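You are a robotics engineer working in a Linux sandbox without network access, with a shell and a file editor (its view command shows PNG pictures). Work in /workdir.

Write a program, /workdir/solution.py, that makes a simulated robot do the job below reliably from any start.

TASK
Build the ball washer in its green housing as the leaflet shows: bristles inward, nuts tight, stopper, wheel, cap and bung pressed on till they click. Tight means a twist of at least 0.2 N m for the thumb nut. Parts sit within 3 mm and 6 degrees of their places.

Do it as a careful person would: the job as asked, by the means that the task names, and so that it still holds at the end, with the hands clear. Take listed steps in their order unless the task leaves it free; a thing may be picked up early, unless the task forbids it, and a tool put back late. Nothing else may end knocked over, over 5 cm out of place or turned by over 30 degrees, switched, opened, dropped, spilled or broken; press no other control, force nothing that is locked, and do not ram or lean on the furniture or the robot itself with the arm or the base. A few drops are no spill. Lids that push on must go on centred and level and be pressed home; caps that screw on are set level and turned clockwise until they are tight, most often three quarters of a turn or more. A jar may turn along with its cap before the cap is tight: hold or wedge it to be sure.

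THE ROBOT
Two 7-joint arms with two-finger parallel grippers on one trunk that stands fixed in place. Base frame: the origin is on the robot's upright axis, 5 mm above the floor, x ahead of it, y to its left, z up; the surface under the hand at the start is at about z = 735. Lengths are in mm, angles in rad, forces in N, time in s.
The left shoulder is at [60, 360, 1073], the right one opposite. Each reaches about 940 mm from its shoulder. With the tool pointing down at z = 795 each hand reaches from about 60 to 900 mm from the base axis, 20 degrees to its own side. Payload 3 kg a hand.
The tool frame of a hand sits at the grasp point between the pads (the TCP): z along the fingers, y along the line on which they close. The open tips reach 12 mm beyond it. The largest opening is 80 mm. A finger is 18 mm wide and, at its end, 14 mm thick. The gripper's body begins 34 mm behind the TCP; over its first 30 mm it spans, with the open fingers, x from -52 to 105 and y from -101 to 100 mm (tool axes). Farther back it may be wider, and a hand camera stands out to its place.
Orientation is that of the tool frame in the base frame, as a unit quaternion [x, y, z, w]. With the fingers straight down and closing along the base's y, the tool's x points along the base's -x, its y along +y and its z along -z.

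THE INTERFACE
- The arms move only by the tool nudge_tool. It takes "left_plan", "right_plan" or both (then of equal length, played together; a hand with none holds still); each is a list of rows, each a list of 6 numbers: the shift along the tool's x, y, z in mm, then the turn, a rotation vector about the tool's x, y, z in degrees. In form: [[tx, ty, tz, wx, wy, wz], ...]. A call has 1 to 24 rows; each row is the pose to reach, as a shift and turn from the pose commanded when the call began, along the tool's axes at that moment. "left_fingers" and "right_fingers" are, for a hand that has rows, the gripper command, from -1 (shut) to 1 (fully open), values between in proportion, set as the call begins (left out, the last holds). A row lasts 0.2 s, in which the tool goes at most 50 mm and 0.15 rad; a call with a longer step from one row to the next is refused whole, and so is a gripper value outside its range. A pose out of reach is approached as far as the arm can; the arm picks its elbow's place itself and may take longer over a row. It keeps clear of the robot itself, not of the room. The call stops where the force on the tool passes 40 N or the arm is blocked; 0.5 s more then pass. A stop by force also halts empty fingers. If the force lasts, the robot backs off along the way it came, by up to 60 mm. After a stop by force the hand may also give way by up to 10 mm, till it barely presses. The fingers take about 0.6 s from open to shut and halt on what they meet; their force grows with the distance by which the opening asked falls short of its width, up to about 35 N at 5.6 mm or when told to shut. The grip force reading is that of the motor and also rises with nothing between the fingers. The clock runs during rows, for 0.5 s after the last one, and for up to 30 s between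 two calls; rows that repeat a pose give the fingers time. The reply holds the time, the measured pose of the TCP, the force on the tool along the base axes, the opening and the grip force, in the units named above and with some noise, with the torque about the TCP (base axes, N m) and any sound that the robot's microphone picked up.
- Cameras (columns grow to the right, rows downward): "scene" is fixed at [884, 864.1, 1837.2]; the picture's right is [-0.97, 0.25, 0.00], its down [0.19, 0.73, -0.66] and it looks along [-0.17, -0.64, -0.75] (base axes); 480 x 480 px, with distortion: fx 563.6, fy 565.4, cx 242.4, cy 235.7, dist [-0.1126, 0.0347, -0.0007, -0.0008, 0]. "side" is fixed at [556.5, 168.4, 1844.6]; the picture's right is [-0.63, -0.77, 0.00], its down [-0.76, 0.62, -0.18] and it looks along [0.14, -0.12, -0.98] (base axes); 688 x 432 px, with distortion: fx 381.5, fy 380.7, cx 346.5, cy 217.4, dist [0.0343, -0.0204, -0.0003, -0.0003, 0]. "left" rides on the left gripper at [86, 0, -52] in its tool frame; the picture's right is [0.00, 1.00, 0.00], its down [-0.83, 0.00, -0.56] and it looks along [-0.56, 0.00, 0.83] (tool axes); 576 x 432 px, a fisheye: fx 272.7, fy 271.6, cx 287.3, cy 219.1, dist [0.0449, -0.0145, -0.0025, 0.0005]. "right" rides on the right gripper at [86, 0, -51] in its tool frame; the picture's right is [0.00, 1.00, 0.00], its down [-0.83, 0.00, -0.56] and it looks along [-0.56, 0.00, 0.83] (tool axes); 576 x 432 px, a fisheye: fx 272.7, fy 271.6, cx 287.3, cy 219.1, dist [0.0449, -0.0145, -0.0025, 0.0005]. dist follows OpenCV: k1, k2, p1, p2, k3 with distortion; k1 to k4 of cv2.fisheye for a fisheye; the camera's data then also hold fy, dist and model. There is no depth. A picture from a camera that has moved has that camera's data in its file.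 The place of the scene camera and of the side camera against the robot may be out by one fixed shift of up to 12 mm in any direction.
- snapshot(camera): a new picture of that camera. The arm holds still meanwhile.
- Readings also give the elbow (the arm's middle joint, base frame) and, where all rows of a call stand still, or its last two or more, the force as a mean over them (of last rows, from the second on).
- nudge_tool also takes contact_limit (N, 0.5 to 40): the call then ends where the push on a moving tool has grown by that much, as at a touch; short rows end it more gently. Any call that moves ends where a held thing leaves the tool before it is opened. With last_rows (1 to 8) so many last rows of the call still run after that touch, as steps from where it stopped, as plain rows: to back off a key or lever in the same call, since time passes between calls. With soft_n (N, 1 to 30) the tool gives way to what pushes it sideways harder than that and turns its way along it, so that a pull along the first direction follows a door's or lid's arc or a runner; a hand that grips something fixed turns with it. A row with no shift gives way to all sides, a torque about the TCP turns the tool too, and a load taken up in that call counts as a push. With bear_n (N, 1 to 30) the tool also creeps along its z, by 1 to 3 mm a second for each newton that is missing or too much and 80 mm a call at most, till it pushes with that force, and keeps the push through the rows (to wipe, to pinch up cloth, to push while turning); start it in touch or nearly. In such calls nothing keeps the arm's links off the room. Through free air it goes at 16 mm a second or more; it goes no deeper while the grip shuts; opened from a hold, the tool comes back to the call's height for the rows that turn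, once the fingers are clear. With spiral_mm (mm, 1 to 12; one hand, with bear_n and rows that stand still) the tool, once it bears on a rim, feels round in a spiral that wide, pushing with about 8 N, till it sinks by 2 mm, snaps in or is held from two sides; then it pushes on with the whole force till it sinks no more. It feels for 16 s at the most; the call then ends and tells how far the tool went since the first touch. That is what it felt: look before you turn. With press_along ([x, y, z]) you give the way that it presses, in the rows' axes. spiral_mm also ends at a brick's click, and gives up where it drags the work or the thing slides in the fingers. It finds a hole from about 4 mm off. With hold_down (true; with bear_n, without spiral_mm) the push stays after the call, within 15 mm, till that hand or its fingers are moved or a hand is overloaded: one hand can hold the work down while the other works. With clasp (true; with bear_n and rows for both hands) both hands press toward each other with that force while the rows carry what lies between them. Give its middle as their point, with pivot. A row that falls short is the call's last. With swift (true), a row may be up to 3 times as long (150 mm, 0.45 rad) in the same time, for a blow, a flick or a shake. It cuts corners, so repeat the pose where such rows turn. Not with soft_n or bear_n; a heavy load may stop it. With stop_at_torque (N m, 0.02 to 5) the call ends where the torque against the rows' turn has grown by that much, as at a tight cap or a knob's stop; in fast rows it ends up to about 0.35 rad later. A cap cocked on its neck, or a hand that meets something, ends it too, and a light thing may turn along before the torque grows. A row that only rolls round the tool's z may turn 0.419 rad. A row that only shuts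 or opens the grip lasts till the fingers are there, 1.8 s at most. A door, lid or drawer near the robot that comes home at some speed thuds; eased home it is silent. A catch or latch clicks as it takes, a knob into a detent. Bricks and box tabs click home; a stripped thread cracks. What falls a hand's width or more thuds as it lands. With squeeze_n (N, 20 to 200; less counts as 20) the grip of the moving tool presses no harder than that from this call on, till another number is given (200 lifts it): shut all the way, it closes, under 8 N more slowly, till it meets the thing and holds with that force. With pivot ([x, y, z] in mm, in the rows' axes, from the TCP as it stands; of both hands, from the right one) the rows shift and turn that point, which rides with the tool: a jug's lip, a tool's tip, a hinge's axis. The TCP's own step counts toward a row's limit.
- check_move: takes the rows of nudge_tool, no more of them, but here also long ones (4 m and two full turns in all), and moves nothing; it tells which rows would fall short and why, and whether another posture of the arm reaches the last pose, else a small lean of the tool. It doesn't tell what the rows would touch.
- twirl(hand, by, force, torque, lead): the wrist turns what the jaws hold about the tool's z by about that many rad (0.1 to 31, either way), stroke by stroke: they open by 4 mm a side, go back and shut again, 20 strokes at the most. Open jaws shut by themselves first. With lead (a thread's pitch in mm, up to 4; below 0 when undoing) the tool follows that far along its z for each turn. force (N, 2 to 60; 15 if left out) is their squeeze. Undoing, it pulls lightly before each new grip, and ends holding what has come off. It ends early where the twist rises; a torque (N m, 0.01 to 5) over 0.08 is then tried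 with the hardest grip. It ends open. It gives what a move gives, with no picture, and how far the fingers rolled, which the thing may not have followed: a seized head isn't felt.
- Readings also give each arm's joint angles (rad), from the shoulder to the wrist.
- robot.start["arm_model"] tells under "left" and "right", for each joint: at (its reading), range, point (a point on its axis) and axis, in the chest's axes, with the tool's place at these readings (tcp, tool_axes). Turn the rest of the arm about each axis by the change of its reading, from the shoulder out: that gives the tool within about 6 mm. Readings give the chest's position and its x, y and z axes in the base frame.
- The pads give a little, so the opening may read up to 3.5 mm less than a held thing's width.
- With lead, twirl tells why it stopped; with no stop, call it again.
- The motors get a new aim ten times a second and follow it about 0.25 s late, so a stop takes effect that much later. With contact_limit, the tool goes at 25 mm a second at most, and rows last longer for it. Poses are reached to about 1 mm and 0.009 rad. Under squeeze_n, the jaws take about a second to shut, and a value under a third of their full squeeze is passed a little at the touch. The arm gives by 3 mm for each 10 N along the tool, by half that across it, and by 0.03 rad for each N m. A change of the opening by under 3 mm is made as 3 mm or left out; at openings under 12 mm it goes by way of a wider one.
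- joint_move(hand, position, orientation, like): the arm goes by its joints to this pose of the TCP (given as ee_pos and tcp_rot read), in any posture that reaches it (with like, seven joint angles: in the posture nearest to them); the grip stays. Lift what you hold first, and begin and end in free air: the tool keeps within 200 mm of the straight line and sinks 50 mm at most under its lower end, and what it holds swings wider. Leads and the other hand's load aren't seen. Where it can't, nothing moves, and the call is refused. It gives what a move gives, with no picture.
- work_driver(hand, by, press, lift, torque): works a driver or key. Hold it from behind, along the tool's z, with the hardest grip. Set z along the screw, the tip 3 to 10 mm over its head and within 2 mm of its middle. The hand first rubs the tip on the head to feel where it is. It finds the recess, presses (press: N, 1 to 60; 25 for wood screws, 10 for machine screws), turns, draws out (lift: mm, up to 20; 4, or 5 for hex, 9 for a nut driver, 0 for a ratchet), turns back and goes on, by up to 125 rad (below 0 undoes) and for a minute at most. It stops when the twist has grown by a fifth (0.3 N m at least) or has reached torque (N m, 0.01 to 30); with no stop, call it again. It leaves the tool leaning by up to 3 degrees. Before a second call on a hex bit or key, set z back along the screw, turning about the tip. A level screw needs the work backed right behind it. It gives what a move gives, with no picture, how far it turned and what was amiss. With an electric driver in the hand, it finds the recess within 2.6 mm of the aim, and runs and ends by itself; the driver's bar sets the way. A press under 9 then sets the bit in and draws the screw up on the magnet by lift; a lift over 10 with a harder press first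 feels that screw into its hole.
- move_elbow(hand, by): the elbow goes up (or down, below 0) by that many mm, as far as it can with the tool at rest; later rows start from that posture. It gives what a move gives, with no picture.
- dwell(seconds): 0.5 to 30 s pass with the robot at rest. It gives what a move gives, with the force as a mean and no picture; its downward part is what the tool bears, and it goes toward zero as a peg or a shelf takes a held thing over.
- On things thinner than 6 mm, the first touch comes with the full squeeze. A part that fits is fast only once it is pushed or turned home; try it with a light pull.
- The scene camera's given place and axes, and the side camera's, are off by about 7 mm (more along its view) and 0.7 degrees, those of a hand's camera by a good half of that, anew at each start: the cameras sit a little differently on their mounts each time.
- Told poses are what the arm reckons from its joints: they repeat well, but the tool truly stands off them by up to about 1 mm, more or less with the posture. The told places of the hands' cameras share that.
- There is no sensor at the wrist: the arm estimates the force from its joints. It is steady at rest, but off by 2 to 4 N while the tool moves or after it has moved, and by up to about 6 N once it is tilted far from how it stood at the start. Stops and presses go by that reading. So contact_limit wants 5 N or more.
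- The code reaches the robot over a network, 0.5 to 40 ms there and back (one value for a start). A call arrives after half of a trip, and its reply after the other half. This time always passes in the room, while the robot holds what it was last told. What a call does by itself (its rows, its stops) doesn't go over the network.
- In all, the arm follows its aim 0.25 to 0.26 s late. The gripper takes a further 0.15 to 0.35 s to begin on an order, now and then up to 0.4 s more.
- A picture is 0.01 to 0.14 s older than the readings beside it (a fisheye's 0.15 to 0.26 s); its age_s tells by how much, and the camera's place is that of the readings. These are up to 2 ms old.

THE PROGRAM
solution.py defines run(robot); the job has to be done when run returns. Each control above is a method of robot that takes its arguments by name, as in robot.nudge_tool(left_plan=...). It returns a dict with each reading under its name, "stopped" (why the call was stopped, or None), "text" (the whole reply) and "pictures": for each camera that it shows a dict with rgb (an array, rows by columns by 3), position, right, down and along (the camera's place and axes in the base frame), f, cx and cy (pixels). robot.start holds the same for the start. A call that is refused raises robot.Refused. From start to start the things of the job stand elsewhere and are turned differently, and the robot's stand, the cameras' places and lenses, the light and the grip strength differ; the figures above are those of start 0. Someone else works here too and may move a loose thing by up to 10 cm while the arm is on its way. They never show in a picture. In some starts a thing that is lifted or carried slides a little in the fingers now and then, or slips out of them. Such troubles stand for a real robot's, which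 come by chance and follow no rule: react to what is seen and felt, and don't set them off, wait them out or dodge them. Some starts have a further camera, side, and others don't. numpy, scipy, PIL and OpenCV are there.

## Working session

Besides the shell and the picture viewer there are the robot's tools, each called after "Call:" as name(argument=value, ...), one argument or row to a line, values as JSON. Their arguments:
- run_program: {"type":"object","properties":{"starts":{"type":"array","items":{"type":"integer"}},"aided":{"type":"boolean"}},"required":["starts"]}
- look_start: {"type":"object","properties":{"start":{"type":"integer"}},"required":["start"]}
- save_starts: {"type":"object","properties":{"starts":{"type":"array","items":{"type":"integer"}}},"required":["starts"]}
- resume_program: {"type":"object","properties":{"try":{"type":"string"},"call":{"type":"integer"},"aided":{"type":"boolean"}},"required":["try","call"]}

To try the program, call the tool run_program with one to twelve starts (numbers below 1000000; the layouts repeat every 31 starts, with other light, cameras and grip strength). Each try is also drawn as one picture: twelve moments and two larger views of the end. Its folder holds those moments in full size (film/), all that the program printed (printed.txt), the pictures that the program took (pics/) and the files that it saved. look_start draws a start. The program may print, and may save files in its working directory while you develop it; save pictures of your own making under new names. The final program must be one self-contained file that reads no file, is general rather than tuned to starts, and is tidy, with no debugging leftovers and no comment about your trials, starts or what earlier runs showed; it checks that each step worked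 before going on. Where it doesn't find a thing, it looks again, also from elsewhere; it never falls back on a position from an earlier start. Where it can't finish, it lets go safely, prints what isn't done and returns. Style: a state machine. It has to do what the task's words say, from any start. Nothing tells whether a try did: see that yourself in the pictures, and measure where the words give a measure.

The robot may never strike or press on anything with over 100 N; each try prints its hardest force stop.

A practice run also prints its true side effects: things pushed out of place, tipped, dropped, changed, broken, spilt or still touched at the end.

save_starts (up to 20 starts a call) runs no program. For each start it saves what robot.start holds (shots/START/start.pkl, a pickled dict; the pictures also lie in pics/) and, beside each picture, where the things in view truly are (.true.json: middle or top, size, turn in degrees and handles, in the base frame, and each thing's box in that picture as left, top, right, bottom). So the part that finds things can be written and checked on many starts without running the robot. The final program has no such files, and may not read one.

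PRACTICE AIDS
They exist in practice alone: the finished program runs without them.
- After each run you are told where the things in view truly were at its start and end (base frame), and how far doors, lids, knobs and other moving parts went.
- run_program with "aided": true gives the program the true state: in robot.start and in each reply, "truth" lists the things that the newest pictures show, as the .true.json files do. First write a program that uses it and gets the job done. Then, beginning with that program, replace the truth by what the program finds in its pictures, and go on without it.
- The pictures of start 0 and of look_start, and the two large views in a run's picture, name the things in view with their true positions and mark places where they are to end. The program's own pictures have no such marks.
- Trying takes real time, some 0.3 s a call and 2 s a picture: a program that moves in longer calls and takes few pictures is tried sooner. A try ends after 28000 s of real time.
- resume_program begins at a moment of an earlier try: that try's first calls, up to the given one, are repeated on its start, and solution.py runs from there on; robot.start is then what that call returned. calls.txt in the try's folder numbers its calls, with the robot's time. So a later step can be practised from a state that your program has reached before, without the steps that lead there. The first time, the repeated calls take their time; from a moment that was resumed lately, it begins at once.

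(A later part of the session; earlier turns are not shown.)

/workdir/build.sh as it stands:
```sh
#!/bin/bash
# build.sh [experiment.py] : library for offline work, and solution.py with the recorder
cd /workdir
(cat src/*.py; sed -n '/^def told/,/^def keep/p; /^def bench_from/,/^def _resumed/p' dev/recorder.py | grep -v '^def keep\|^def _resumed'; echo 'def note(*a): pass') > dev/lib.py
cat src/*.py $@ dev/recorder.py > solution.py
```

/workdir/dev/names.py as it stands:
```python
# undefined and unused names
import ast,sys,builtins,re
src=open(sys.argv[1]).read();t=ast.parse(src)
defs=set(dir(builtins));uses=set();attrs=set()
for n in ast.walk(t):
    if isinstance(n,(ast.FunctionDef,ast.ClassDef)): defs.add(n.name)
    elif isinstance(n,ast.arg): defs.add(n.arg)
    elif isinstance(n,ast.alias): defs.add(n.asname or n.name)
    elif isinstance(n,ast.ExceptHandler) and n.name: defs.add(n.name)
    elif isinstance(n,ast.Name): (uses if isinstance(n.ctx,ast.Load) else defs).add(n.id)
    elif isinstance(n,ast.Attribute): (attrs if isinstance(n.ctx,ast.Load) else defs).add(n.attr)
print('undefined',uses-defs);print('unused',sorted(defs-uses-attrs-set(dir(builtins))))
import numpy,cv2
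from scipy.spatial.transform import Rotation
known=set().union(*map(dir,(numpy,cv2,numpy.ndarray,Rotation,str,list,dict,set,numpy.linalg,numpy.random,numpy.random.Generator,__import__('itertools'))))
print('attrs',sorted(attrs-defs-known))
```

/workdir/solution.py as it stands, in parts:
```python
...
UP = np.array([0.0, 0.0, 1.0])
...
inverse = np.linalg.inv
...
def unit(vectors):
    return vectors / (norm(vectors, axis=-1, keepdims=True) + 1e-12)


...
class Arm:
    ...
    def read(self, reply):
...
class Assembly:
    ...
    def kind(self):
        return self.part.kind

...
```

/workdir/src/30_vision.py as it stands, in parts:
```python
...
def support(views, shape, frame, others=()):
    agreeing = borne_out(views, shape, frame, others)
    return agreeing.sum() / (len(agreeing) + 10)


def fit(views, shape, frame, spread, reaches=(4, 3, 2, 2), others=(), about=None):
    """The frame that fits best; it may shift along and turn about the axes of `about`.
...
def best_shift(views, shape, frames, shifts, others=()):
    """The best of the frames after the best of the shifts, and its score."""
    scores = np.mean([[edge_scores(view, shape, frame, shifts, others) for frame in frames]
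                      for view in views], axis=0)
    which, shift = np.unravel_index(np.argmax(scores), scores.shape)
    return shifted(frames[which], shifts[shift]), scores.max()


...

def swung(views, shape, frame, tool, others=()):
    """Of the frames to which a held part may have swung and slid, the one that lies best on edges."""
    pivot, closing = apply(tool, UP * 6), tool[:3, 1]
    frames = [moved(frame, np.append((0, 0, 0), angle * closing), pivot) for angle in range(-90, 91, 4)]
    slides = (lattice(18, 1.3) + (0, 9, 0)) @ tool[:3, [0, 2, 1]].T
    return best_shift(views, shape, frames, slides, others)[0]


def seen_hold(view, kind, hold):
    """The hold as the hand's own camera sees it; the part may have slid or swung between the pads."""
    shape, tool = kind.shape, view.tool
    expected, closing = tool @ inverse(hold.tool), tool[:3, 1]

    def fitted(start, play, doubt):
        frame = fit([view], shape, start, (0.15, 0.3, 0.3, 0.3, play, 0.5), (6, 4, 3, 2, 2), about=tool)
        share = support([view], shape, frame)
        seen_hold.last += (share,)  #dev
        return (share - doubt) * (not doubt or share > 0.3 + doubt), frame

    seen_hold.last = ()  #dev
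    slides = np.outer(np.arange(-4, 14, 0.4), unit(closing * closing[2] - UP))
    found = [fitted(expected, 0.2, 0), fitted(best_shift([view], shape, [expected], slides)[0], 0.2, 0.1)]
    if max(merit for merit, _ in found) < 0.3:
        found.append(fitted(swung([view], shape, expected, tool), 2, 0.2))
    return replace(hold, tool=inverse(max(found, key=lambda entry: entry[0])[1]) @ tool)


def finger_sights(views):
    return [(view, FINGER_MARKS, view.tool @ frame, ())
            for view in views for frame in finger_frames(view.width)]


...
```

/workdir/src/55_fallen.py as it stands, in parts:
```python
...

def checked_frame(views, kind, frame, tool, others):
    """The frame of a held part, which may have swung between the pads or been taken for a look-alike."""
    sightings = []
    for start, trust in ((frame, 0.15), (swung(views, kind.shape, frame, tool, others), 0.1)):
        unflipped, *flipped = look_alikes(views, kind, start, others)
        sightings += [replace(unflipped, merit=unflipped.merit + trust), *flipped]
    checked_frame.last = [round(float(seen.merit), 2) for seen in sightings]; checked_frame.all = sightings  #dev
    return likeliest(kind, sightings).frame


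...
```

```bash
cd /workdir && sed -n 1,280p src/70_machine.py
```

```text
# ----------------------------------------------------------------------------------------------
# The state machine
# ----------------------------------------------------------------------------------------------

WORK_AREA = np.array([740.0, 0.0, 735.0])
RUN_DOWN, TIGHT = 5.3, 0.22     # turns that leave a nut just loose; the twist of a tight one (N m)
PICK_SLACK, SKEWS = 2.0, (0, 8, -8, 16, -16, 24, -24)
MOST_SETBACKS = 9


class State(Enum):
    SURVEY = auto()
    CHOOSE = auto()
    SEARCH = auto()
    DRAW_FREE = auto()
    APPROACH = auto()
    GRASP = auto()
    ROUTE_ON = auto()
    HAND_OVER = auto()
    CARRY = auto()
    INSERT = auto()
    RELEASE = auto()
    PRESS = auto()
    VERIFY = auto()
    SCREW = auto()
    TIGHTEN = auto()
    RECOVER = auto()
    PUT_DOWN = auto()
    FINISH = auto()
    DONE = auto()


class Assembly:
    """Each state is a method that returns the next state, or raises Trouble."""

    def __init__(self, robot):
        self.robot = robot
        self.arms = [Arm(robot, "right"), Arm(robot, "left")]
        self.arm = self.arms[0]             # the one at work
        self.bench = self.part = self.seat = None
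        self.route = []                     # the takes by which the part gets to its seat
        self.hold = None                    # how it lies in the hand, while it is held
        self.goal = None                    # its frame on the seat
        self.setbacks, self.misses = Counter(), 0

    def run(self):
        state = State.SURVEY
        while state is not State.DONE:
            try:
                state = getattr(self, state.name.lower())()
            except (Trouble, self.robot.Refused) as trouble:
                print(f"{state.name.lower()}{f' ({self.kind.name})' if self.part else ''}: {trouble}")
                note("TROUBLE", state.name, str(trouble), self.arm.news)  #dev
                if isinstance(trouble, Blocked) and state in (State.APPROACH, State.GRASP, State.HAND_OVER):
                    self.part.shunned += (self.route[2 if state is State.HAND_OVER else 0].hold,)
                self.setbacks[self.part] += 1
                state = State.RECOVER if self.setbacks[self.part] < MOST_SETBACKS + 3 else State.FINISH

    @property
    def kind(self):
        return self.part.kind

    @property
    def held_frame(self):
        return self.arm.tool @ inverse(self.hold.tool)

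    # ---- getting about

    def clear(self, arm, tools):
        """The least room under the hand and its load at any of the poses."""
        relief = Relief(self.bench.bodies(self.part if arm.load else None), self.bench.table, 12)
        below = box_skin((-9, 9), (-55, 55), (0, TIP), 12)
        if arm.load:
            below = np.vstack([below, apply(inverse(self.hold.tool), self.kind.shape.skin)])
        return min(relief.room(np.vstack([arm.skin(tool), apply(tool, below)])) for tool in tools)

    def travel(self, arm, target, opening=None):
        """Up, across and down, with the other arm out of the way."""
        for other in self.arms:
            if other is not arm and target is not arm.rest and norm((other.tool - other.rest)[:3, 3]) > 20:
                self.travel(other, other.rest)
        level = max(arm.tool[2, 3], target[2, 3])
        if self.bench:
            ends = [raised(tool, level - tool[2, 3]) for tool in (arm.tool, target)]
            level += 15 - self.clear(arm, arm.way(*ends, stride=20))
        ends = [arm.within_reach(raised(tool, max(0.0, level - tool[2, 3]))) for tool in (arm.tool, target)]
        if not arm.move(ends[0], *ends, ends[1], stride=30 if arm.load else 42, opening=opening):
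            if arm.fell_short:
                arm.unwind()
            raise Trouble(f"the {arm.name} arm was stopped on its way")
        arm.lift_elbow()
        cramped = 2 - self.clear(arm, [target]) if self.bench else 0
        if cramped > 0:
            arm.move(raised(target, min(cramped, (arm.tool - target)[2, 3])), stride=25)
            arm.settle(target, stride=5, contact_limit=12)
        else:
            arm.settle(target, stride=25)

    def look_from(self, arm, tool):
        if self.bench:
            tool = raised(tool, max(0, 30 - self.clear(arm, [tool]), self.bench.table + 130 - tool[2, 3]))
        self.travel(arm, arm.within_reach(tool), opening=80)
        return arm.look()

    def look_round(self, point, distance):
        """Views of a point from three sides."""
        arm = min(self.arms, key=lambda arm: arm.distance(point) - 80 * (arm is self.arm))
        return [self.look_from(arm, tool) for tool in arm.round(point, distance)]

    # ---- finding things

    def survey(self):
        views = [self.look_from(arm, arm.aimed(WORK_AREA - 200 * arm.sense * LEFTWARD, 380, 180, -5))
                 for arm in self.arms[::-1]]
        guesses = colour_guesses(views, BODY, WORK_AREA, 520, 2)
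        if not guesses:
            raise Trouble("no housing in sight")
        housing, _ = guesses[self.setbacks[None] % len(guesses)]
        views, frames = [], []
        for arm in sorted(self.arms, key=lambda arm: arm.distance(housing[:3, 3]) > 900):
            close = [self.look_from(arm, tool) for tool in arm.round(housing[:3, 3], 270)]
            mount, frame = calibrate(close, housing)
            note("housing", frame[:3, 3], yaw_of(frame), support(close, HOUSING, frame))  #dev
            if support(close, HOUSING, frame) < 0.45:
                raise Trouble("the green thing is not the housing")
            if not frames or arm.distance(frame[:3, 3]) < 900:
                frames.append(frame)
            mean = np.mean(frames, axis=0)
            arm.mount, housing = mount, upright(mean[:3, 3], yaw_of(mean))
            *places, last = places_beside(housing, arm.sense)
            tools = [*(arm.over(place, 285) for place in places), arm.aimed(last, 305, heading(housing[:3, 3]) + 180, 0)]
            views += [close[-1], *(self.look_from(arm, tool) for tool in tools)]
        self.bench = Bench(housing)
        self.bench.take_stock(views)
        note("missing", [p.kind.name for p in self.bench.parts if p.lost])  #dev
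        return State.CHOOSE

    def sightings(self):
        """What may be the lost part: first about where it was, then all over the table."""
        part, bench, tried = self.part, self.bench, []
        places = [part.frame[:3, 3], bench.housing[:3, 3],
                  *(place for arm in self.arms for place in places_beside(bench.housing, arm.sense)[:3])]
        for place in sorted(places, key=lambda place: norm(place - places[0])):
            place = np.append(place[:2], bench.table)
            for lead in Hunt(self.look_round(place, 300), part, place, 220, bench).promising():
                if all(norm(lead - other) > 15 for other in tried):
                    tried.append(lead)
                    self.lead = lead  #dev
                    yield Hunt(self.look_round(lead, 215), part, lead, 30, bench).best(lead)

    def search(self):
        """Looks for a lost part."""
        best = Sighting(None, LIKELY, 0)
        for seen in self.sightings():
            note("hunt", self.kind.name, self.lead, seen.merit, seen.frame[:3, 3], tilt_of(seen.frame))  #dev
            if seen.merit > best.merit:
                best = seen
            if best.merit > SURE:
                break
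        if best.frame is None:
            self.setbacks[self.part] += 2
            raise Trouble("it is nowhere to be seen")
        self.part.frame, self.part.lost = best.frame, False
        self.bench.note_if_seated(self.part)
        return State.CHOOSE

    def choose(self):
        """Takes up the next thing to do in the leaflet."""
        keep(self)  #dev
        bench = self.bench
        lost = [part for part in bench.parts if part.lost]
        if lost:
            self.part = lost[0]
            return State.SEARCH
        if sum(p.seat is not None for p in self.bench.parts) >= LAST: return State.FINISH  #dev
        if not bench.undone():
            return State.FINISH
        kind = bench.undone()[0]
        loose, seats = [part for part in bench.all_of(kind) if part.seat is None], bench.free_seats(kind)
        if not loose:
            self.part = min(bench.all_of(NUT), key=lambda nut: (nut.done, nut.turns >= RUN_DOWN))
            return State.SCREW if self.part.turns < RUN_DOWN else State.TIGHTEN
        picks = {part: self.picks(part, part.holds(spare=False)) for part in loose}
        places = [self.places(loose[0], seat, kind.holds) for seat in seats]
        routes = [{part: direct_route([[pick] for pick in picks[part]], takes) for part in loose} for takes in places]
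        order = min(itertools.permutations(loose),
                    key=lambda order: sum(route_cost(row[part]) for row, part in zip(routes, order)))
        first = np.argmax([self.setbacks[part] for part in order])
        self.part, self.seat, holds = order[first], seats[first], order[first].holds()
        self.route = routes[first][self.part] or best_route(
            self.part, self.arms, self.picks(self.part, holds, SKEWS), self.places(self.part, self.seat, holds))
        note("==", kind.name, self.seat[:2, 3], told(self.route))  #dev
        return State.APPROACH if self.route else State.DRAW_FREE

    def picks(self, part, holds, skews=(0,)):
        return self.bench.site(part, part.frame).takes(self.arms, holds, PICK_SLACK, skews)

    def places(self, part, seat, holds, slack=0.0):
        return self.bench.site(part, self.bench.housing @ seat).takes(self.arms, holds, part.kind.drop + slack)

    def fingertips_on(self, take):
        """Sets shut fingers lightly on the top of the part."""
        if take is None:
            raise Trouble("no hand gets at it")
        self.arm = take.arm
        self.travel(self.arm, raised(take.tool, 15), opening=0)
        self.arm.move(raised(take.tool, -12), stride=2.5, contact_limit=6)

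    def draw_free(self):
        """Draws a part that no hand can pick up to where one can, or else toward open ground."""
        part, bench = self.part, self.bench
        site, ways, take = bench.site(part, part.frame), bench.free_ways(part), None
        useful = (way for way in ways if bench.site(part, shifted(part.frame, way)).is_easy(self.arms))
        for way in itertools.chain(useful, ways):
            if take := site.touch(self.arms, way):
                break
        self.fingertips_on(take)
        note("draw", way)  #dev
        part.frame, part.lost, part.shunned = shifted(part.frame, way), True, ()
        self.arm.move(shifted(self.arm.tool, way), stride=3, bear_n=6, press_along=self.arm.down)
        self.arm.move(raised(self.arm.tool, 40), stride=8)
        raise Trouble("it lay too awkwardly to be picked up")

    # ---- picking up

    def approach(self):
        """Comes down over the part, and looks whether it is still there."""
        pick, part = self.route[0], self.part
        self.arm, part.frame = pick.arm, pick.frame
        room = 12 + self.bench.site(part, part.frame).lack(pick.arm, pick.above(self.kind, 7), 80)[0]
        self.travel(pick.arm, pick.arm.within_reach(pick.above(self.kind, room + 60)), opening=80)
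        far = pick.arm.look()
        pick.arm.settle(pick.above(self.kind, room), stride=20)
        near, others = pick.arm.look(), self.bench.around(part.frame, part)
        pick.frame, _ = pin_down([near, far], self.kind, part.frame, others, 2.5)
        note("seen", (pick.frame - part.frame)[:3, 3], support([near], self.kind.shape, pick.frame, others), tint(near, self.kind, pick.frame))  #dev
        if support([near], self.kind.shape, pick.frame, others) < 0.33:
            part.lost = True
            raise Trouble("it is no longer where it was")
        part.frame = part.taken_at = pick.frame
        return State.GRASP

    def grasp(self):
        arm, pick = self.arm, self.route[0]
        lack, _ = self.bench.site(self.part, pick.frame).lack(arm, pick.tool, pick.opening)
        arm.set_fingers(pick.opening)
        self.part.lost = True
        for aside in (0, 1, -1, 2, -2):
            arm.settle(pick.above(self.kind, 4) @ pose((0, aside, 0)))
            arm.move(raised(pick.tool, min(lack, PICK_SLACK)) @ pose((0, aside, 0)), stride=4, rest=2, contact_limit=8)
            if (arm.tool - pick.tool)[2, 3] < PICK_SLACK + 1:
                break
        else:
            raise Blocked("the fingers don't get round it")
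        self.hold = pick.hold.shifted((inverse(pick.tool) @ arm.tool)[:3, 3] * (1, 0, 1))
        arm.grip(pick.hold.width)
        note("width", arm.width, pick.hold.width, aside, lack)  #dev
        free, up = shifted(arm.tool, self.bench.way_out(self.part)), pick.frame[:3, 2] if tilt_of(pick.frame) < 45 else UP
        arm.move(shifted(free, 3 * up), shifted(free, 25 * up), stride=6)
        self.misses = 0
        return State.ROUTE_ON

    def see_held(self):
        """Looks how the part lies in the hand; gives the view."""
        view = self.arm.look()
        old = self.hold  #dev
        self.hold = seen_hold(view, self.kind, self.hold)
        note("held", (inverse(self.hold.tool) @ old.tool)[:3, 3], turn_vector(inverse(self.hold.tool) @ old.tool), *seen_hold.last)  #dev
        return view

    def route_on(self):
        """Plans the rest of the way anew if the part is not held as was meant."""
        self.see_held()
        if self.hold.differs(self.route[0].hold):
            places = self.places(self.part, self.seat, [self.hold], 1.5)
            if not any(place.arm is self.arm for place in places):
                places = self.places(self.part, self.seat, self.part.holds())
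            self.route = best_route(self.part, self.arms, [Take(0, self.arm, self.hold)], places)
            note("replan", told(self.route))  #dev
```

```bash
cd /workdir && sed -n 281,540p src/70_machine.py; cat exp/last.py exp/cfg.py; cat dev/recorder.py
```

```text
            if not self.route:
                raise Trouble("it can't be put in as it lies in the hand")
        return State.CARRY if len(self.route) == 2 else State.HAND_OVER

    def hand_over(self):
        """Passes the part to the other hand, in the air before the housing."""
        start, give, take, *rest = self.route
        self.hold = replace(self.hold, tool=give.hold.tool @ inverse(start.hold.tool) @ self.hold.tool)
        give.frame = pose(self.bench.meeting_point() - give.frame[:3, :3] @ self.kind.shape.middle, give.frame[:3, :3])
        take.frame = give.frame
        self.travel(give.arm, give.frame @ self.hold.tool)
        try:
            take.arm.settle(take.behind(170), opening=80)
            views = []
            for distance in (80, 45):
                take.arm.settle(take.behind(distance), stride=20, contact_limit=12)
                views.append(take.arm.look())
            hands = [body for arm in self.arms for body in hand_bodies(arm.tool, arm.width)]
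            seen = checked_frame([*views, give.arm.look()], self.kind, take.frame, give.arm.tool, hands)
            note("meet", (seen - take.frame)[:3, 3], turn_vector(inverse(take.frame) @ seen), checked_frame.last)  #dev
            if norm(turn_vector(inverse(take.frame) @ seen)) > 12:
                self.hold = replace(self.hold, tool=inverse(seen) @ give.arm.tool)
                self.miss("it keeps turning in the hand")
                return State.ROUTE_ON
            take.frame = seen
            take.arm.settle(take.behind(35), opening=take.hold.opening)
            take.arm.settle(take.tool, stride=4, contact_limit=9)
            take.arm.grip(take.hold.width)
            give.arm.let_go(give.hold.opening)
            self.arm, self.hold, self.route = take.arm, take.hold, [take, *rest]
        finally:
            free, = (arm for arm in self.arms if arm is not self.arm)
            free.let_go(max(free.width, (give if free is give.arm else take).hold.opening))
            free.move(free.tool @ pose(-45 * UP), stride=8)
            parting = free.look()
            free.move(free.tool @ pose(-125 * UP))
        frame = fit([self.arm.look(), parting], self.kind.shape, self.held_frame, (1, 0.4, 1, 0.5, 2, 0.5),
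                    others=hand_bodies(self.arm.tool, self.arm.width), about=self.arm.tool)
        note("passed", (inverse(self.arm.tool) @ frame @ self.hold.tool)[:3, 3], turn_vector(inverse(self.arm.tool) @ frame @ self.hold.tool))  #dev
        self.hold = replace(self.hold, tool=inverse(frame) @ self.arm.tool)
        return State.ROUTE_ON

    def miss(self, complaint):
        self.misses += 1
        if self.misses > 2:
            raise Trouble(complaint)

    # ---- putting in

    def over_goal(self, height):
        return raised(self.goal, height) @ self.hold.tool

    def height(self):
        return (self.held_frame - self.goal)[2, 3]

    def carry(self):
        """Brings the part over its seat, as the same camera sees them both."""
        self.goal = self.route[-1].frame
        shape, base = HOUSING, self.bench.housing
        if self.kind in GUIDED_BY_COVER:
            shape, base = COVER.shape, self.bench.all_of(COVER)[0].frame
        others = [body for body in self.bench.around(self.goal, self.part) if body[0] not in (HOUSING, shape)]
        self.travel(self.arm, self.over_goal(self.kind.entry + 25))
        for height in (8, 3):
            view = self.see_held()
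            seen = fit([view], shape, base, (1, 1, 0.3, 0.03, 0.03, 0.2),
                       others=[*others, (self.kind.shape, self.held_frame)])
            note("goal", (seen @ inverse(base) @ self.route[-1].frame - self.goal)[:3, 3], support([view], shape, seen, [*others, (self.kind.shape, self.held_frame)]))  #dev
            self.goal = seen @ inverse(base) @ self.route[-1].frame
            self.arm.settle(self.over_goal(self.kind.entry + height), stride=10)
        return State.INSERT

    def insert(self):
        """Lowers the part as far as the hand has room, and feels for the way in if it bears."""
        arm, kind = self.arm, self.kind
        lack, _ = self.bench.site(self.part, self.goal).lack(arm, self.over_goal(0), self.hold.opening)
        enough = max(lack, kind.proud) + (5 if kind is RING else 2.5)
        arm.clicked = False
        arm.move(self.over_goal(lack or -6), stride=2.5, contact_limit=7)
        note("insert", lack, self.height(), arm.force)  #dev
        if self.height() > enough and kind is not RING:
            arm.push(10, spiral_mm=4 + self.misses)
            note("spiral", self.height(), arm.force)  #dev
        if self.height() > enough:
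            arm.look()  #dev
            arm.move(raised(arm.tool, kind.entry + 10 - self.height()), stride=5)
            self.miss("it doesn't go in")
            return State.CARRY
        if kind.clicks:
            arm.push(30)
            if not arm.clicked:
                note("noclick", self.height(), arm.force)  #dev
                arm.ease_off()
                arm.push(30, spiral_mm=3)
            note("push", self.height(), arm.force, arm.clicked)  #dev
        return State.RELEASE

    def release(self):
        arm, part = self.arm, self.part
        arm.ease_off()
        arm.let_go(self.hold.opening)
        part.frame = raised(self.goal, 0 if arm.clicked else self.kind.proud)
        arm.move(raised(arm.tool, 45), stride=8, rest=2)
        return State.PRESS if self.kind.clicks and not arm.clicked else State.VERIFY

    def press(self):
        """Presses a part home with shut fingers, where the grip could not."""
        for arm in self.arms:
            arm.clicked = False
        self.fingertips_on(self.bench.site(self.part, self.part.frame).touch(self.arms))
        self.arm.move(raised(self.arm.tool, -20), stride=0.8, contact_limit=30)
        clicked = self.arm.clicked
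        note("press", self.arm.force, clicked)  #dev
        self.arm.move(raised(self.arm.tool, 45), stride=8, rest=2)
        self.arm.set_fingers(80)
        if not clicked:
            raise Trouble("it did not click")
        return State.VERIFY

    def sits(self, frame):
        """Whether the part is seen at a frame, from where the hand is or else from all round."""
        others = self.bench.around(frame, self.part)
        return (seen_at([self.arm.look()], self.kind, frame, others)
                or seen_at(self.look_round(apply(frame, self.kind.shape.middle), 200), self.kind, frame, others))

    def verify(self):
        if not self.sits(raised(self.goal, NUT.proud * (self.kind is NUT))):
            raise Trouble("it doesn't sit in its place")
        self.bench.build_in(self.part, self.seat)
        return State.CHOOSE

    # ---- the thumb nuts

    def reach_for_nut(self):
        """Brings open fingers round the nut; gives the first pose of a stroke and its angle."""
        take, angle = best_stroke(self.bench.site(self.part, self.part.frame), self.arms)
        if not angle:
            raise Trouble("no hand has room to turn it")
        note("stroke", told([take]), angle)  #dev
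        self.arm, self.hold = take.arm, take.hold
        self.travel(self.arm, raised(take.tool, 30), opening=self.hold.opening)
        self.arm.settle(take.tool, stride=4, contact_limit=10)
        return take.tool, angle

    def stroke(self, first, angle, step=7.5, push=0.0, **options):
        """Turns the nut clockwise and comes back open; tells whether the turn came to its end."""
        def poses(start, end, step):
            angles = np.linspace(start, end, int(abs(end - start) / step - 1e-6) + 2)[1:]
            return [moved(first, np.append((0, 0, 0), -UP * angle), self.part.frame[:3, 3]) for angle in angles]

        arm = self.arm
        if norm((arm.tool - first)[:3, 3]) > 1.2 or norm(turn_vector(inverse(first) @ arm.tool)) > 1:
            note("resettle", (arm.tool - first)[:3, 3])  #dev
            arm.settle(first)
        arm.set_fingers(0)
        forth = [raised(tool, -push) for tool in poses(0, angle, step)]
        ended = arm.follow(forth, start=first, **options)
        note("turn", ended, arm.width, arm.force, truth_of(NUT, arm.tool))  #dev
        last = forth[-1] if ended else arm.tool
        angle = (yaw_of(first) - yaw_of(last) + 90) % 360 - 90
        self.part.turns += angle / 360
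        arm.set_fingers(self.hold.opening)
        if not arm.follow(poses(angle, 0, 7.5) + [first], start=last):
            raise Trouble("the fingers caught beside it")
        return ended

    def screw(self):
        """Runs a nut down but leaves it loose, so that the cover is drawn on level."""
        nut, (first, angle) = self.part, self.reach_for_nut()
        while nut.turns < RUN_DOWN:
            if not self.stroke(first, min(angle, 360 * (RUN_DOWN - nut.turns) + 5), push=1.5 if nut.turns < 1 else 0.2):
                raise Trouble("it doesn't run on its stud")
        self.arm.move(raised(self.arm.tool, 30), stride=8)
        return State.CHOOSE

    def tighten(self):
        """Turns a nut till it stops three strokes in a row, then till the pads slip on it."""
        first, angle = self.reach_for_nut()
        for _ in range(int(np.ceil(500 / angle))):
            self.stroke(first, angle, step=5)
        stops = 0
        for _ in range(25):
            stops = 0 if self.stroke(first, min(angle, 48), step=2, stop_at_torque=TIGHT) else stops + 1
            if stops == 3:
                break
        else:
            raise Trouble("it doesn't get tight")
        for _ in range(3):
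            self.stroke(first, min(angle, 48), step=1)
        self.arm.move(raised(self.arm.tool, 45), stride=8, rest=2)
        if not self.sits(self.part.frame):
            raise Trouble("it isn't down on the cover")
        self.part.done = True
        return State.CHOOSE

    # ---- trouble, and the end

    def recover(self):
        """Lets things come to rest and frees the hand."""
        arm, reply = self.arm, self.robot.dwell(seconds=2)
        for each in self.arms:
            each.read(reply)
        if arm.load and arm.width > 3:
            return State.PUT_DOWN
        if arm.load:
            self.part.frame = self.held_frame
        arm.let_go(min(80, arm.width + 4))
        if self.bench:
            arm.move(arm.within_reach(raised(arm.tool, max(0, 20 - self.clear(arm, [arm.tool])))), stride=8)
        if self.setbacks[self.part] >= MOST_SETBACKS:
            return State.FINISH
        return State.CHOOSE if self.bench else State.SURVEY

    def resting_frames(self):
        """Where the held part could be set down: where it was taken, or else on open ground."""
        yield self.part.taken_at
        hanging = turn(swing(self.hold.tool[:3, 2], -UP))
        for axes, place, yaw in itertools.product((np.eye(3), hanging), self.bench.vacant_places(self.part),
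                                                  range(0, 360, 90)):
            frame = upright(place, yaw) @ pose(0, axes)
            yield raised(frame, place[2] - apply(frame, self.kind.shape.skin)[:, 2].min())

    def put_down(self):
        arm, bench = self.arm, self.bench
        for frame in self.resting_frames():
            for take in bench.site(self.part, frame).takes([arm], [self.hold], 8):
                self.travel(arm, raised(take.tool, 30))
                arm.move(raised(take.tool, -8), stride=2.5, contact_limit=6)
                self.part.frame = self.held_frame
                arm.ease_off()
                arm.let_go(self.hold.opening)
                arm.move(take.above(self.kind, 20), stride=8)
                return State.RECOVER
        raise Trouble("there is no room to put it down")

    def finish(self):
        for arm in sorted(self.arms, key=lambda arm: not arm.load):
            try:
                if arm.load:
                    arm.move(raised(arm.tool, self.bench.table - arm.tool[2, 3]), stride=4, contact_limit=6)
                    arm.let_go(self.hold.opening)
                self.travel(arm, arm.rest)
            except (Trouble, self.robot.Refused) as trouble:
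                print(f"finish: {trouble}")
        undone = self.bench.undone() if self.bench else list(STEPS)
        print("Not done: " + ", ".join(kind.name for kind in undone) if undone else "The ball washer is built.")
        return State.DONE


def run(robot):
    Assembly(robot).run()
LAST=99
LAST=99
DROP={"*":0.45,"stiff brush":0.12,"soft brush":0.15,"thumb nut":0.15,"floor brush":0.1,"seal ring":0.1,"rotor brush":0.2,"cover":0.1,"cap":0.25}


# ---- development recorder (not part of the final program) ----
import pickle as _pickle, traceback as _tb, time as _time
class _Rec:
    def __init__(s, r):
        s._r = r; s.start = r.start; s.Refused = r.Refused; s.log = [("start", {}, s._strip(r.start))]
    def _strip(s, rep):
        rep = dict(rep)
        rep["pictures"] = {k: {a: b for a, b in p.items() if a != "rgb"} for k, p in (rep.get("pictures") or {}).items()}
        return rep
    def __getattr__(s, name):
        def call(**kw):
            try: rep = getattr(s._r, name)(**kw)
            except s.Refused as e:
                s.log.append((name, kw, {"refused": str(e)})); raise
            s.log.append((name, kw, s._strip(rep))); return rep
        return call
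_run = run
_states = []
def note(*a):
    import sys
    A = sys._getframe(1).f_locals.get("self")
    if isinstance(A, Assembly) and A.part:
        _states.append(dict(call=len(_rec.log) - 1, tag=a[0], kind=A.kind.name, frame=A.part.frame, held=A.hold and inverse(A.hold.tool), goal=A.goal, tool=A.arm.tool))
    print(f"[{len(_rec.log)-1}]", *[np.round(x, 1 if np.ndim(x) else 2).tolist() if isinstance(x, (np.ndarray, float, np.floating)) else x for x in a], file=open("notes.txt", "a"), flush=True)
def truth_of(kind, frame):
    T = [t for t in _rec.log[-1][2].get("truth", []) if kind.name in t["name"]]
    if not T: return None
    t = min(T, key=lambda t: norm(t["centre"] - frame[:3, 3]))
    return t["foot_top_z"][0], t["yaw"], [c.get("tilt") for c in _rec.log[-1][2]["truth"] if "cover" in c["name"]]
_kept = []
def _named(cls): return {k: v for k, v in globals().items() if isinstance(v, cls)}
def told(route):
    return ">".join(f"{t.arm.name[0]}{t.hold.width:g}@{t.hold.tool[2,3]:.0f}/{np.degrees(np.arccos(np.clip(-t.hold.tool[2,2],-1,1))):.0f}" for t in route[::2]) + f" {route_cost(route):.1f}"
def keep(A):
    shapes = {id(v): k for k, v in _named(Shape).items()}
    kinds = {id(v): k for k, v in _named(Kind).items()}
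    _kept.append(dict(call=len(_rec.log) - 1 + (RESUME['call'] + 1 if 'RESUME' in globals() else 0), done=sum((p.seat is not None) + (p.done and p.kind is NUT) for p in A.bench.parts), mounts={a.name: a.mount.tolist() for a in A.arms},
        fixtures=[(shapes[id(k)], v.tolist()) for k, v in A.bench.fixtures], leaflet=[f.tolist() for _, f in A.bench.leaflet],
        parts=[(kinds[id(p.kind)], p.frame.tolist(), None if p.seat is None else [s is p.seat for s in STEPS[p.kind]].index(True), p.turns, p.done, p.lost, None if p.taken_at is None else p.taken_at.tolist()) for p in A.bench.parts]))
    _pickle.dump(_kept, open("kept.pkl", "wb"))
def bench_from(k):
    B = Bench(np.array(k["fixtures"][0][1]))
    B.fixtures = [(eval(n), np.array(v)) for n, v in k["fixtures"]]; B.leaflet = [(LEAFLET, np.array(f)) for f in k["leaflet"]]
    for n, f, s, turns, done, lost, taken in k["parts"]:
        B.parts.append(Part(eval(n), np.array(f), lost, taken and np.array(taken), None if s is None else STEPS[eval(n)][s], turns, done))
    return B
def _resumed(A):
    for a in A.arms: a.mount = np.array(RESUME["mounts"][a.name])
    A.bench = bench_from(RESUME)
    return State.CHOOSE
def run(robot):
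    global _rec
    _rec = _Rec(robot); t = _time.process_time()
    if "RESUME" in globals():
        _rec.start = robot.dwell(seconds=0.5); _rec.log[0] = ("start", {}, _rec._strip(_rec.start)); Assembly.survey = _resumed
    try: _run(_rec)
    except Exception:
        print(_tb.format_exc()[-400:]); note("crash", _tb.format_exc()[-600:])
        _rec.dwell(seconds=2)
        for c in ("left", "right", "scene"): _rec.snapshot(camera=c)
    finally:
        _pickle.dump(_rec.log, open("rec.pkl", "wb")); _pickle.dump(_kept, open("kept.pkl", "wb")); _pickle.dump(_states, open("states.pkl", "wb"))
        print("cpu", round(_time.process_time() - t), "calls", len(_rec.log))
```

```bash
cd /workdir && python - <<'E'
import re
p='src/30_vision.py'
s=open(p).read()
a=s.index('def swung(')
b=s.index('def seen_hold(')
swung=s[a:b]
s=s[:a]+s[b:]
old=s[s.index('def seen_hold('):s.index('def finger_sights')]
new='''def seen_hold(view, kind, hold):
    """The hold as the hand's own camera sees it; the part may have slid between the pads."""
    shape, tool = kind.shape, view.tool
    expected, closing = tool @ inverse(hold.tool), tool[:3, 1]
    slides = np.outer(np.arange(-4, 14, 0.4), unit(closing * closing[2] - UP))
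    steady, slid = (fit([view], shape, start, (0.15, 0.3, 0.3, 0.3, 0.2, 0.5), (6, 4, 3, 2, 2), about=tool)
                    for start in (expected, best_shift([view], shape, [expected], slides)[0]))
    has_slid = support([view], shape, slid) > max(support([view], shape, steady), 0.3) + 0.1
    seen_hold.last = support([view], shape, steady), support([view], shape, slid)  #dev
    return replace(hold, tool=inverse(slid if has_slid else steady) @ tool)


'''
s=s.replace(old,new)
open(p,'w').write(s)
p='src/55_fallen.py'
s=open(p).read()
s=s.replace('def checked_frame(',swung+'def checked_frame(')
open(p,'w').write(s)
E
./build.sh exp/last.py && python -c "
import ast;ast.parse(open('/workdir/solution.py').read())" && python dev/names.py solution.py; ls runs | tail -12; ls runs/034_start110 | head -20; grep -n "def seen_hold" -A16 runs/034_start110/solution.py 2>/dev/null | head -30
```

```text
undefined {'RESUME'}
unused ['_', '__getattr__', '__init__', 'approach', 'carry', 'choose', 'draw_free', 'finish', 'grasp', 'hand_over', 'insert', 'press', 'put_down', 'recover', 'release', 'route_on', 'screw', 'search', 'survey', 'tighten', 'verify']
attrs ['_getframe', 'dwell', 'f_locals', 'format_exc', 'joint_move', 'move_elbow', 'nudge_tool', 'process_time', 'snapshot']
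033_start50
033_start52
033_start54
033_start61
034_start110
034_start111
034_start112
034_start113
034_start114
034_start115
034_start116
034_start117
calls.txt
film
film.png
kept.pkl
notes.txt
pics
printed.txt
rec.pkl
solution.py
states.pkl
860:def seen_hold(view, kind, hold):
861-    """The hold as the hand's own camera sees it; the part may have slid down between the pads."""
862-    shape, tool = kind.shape, view.tool
863-    frame, closing = tool @ inverse(hold.tool), tool[:3, 1]
864-    slides = np.outer(np.arange(-4, 14, 0.4), unit(closing * closing[2] - UP))
865-    frames = [fit([view], shape, start, (0.15, 0.3, 0.3, 0.3, 0.2, 0.5), (6, 4, 3, 2, 2), about=tool)
866-              for start in (frame, best_shift([view], shape, [frame], slides)[0])]
867-    steady, slid = (support([view], shape, frame) for frame in frames)
868-    seen_hold.last = (steady, slid, (inverse(tool) @ frames[1] @ hold.tool)[:3, 3], turn_vector(inverse(tool) @ frames[1] @ hold.tool)[1])  #dev
869-    return replace(hold, tool=inverse(frames[int(slid > max(0.4, steady + 0.1))]) @ tool)
870-
871-
872-def finger_sights(views):
873-    return [(view, FINGER_MARKS, view.tool @ frame, ())
874-            for view in views for frame in finger_frames(view.width)]
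875-
876-
```

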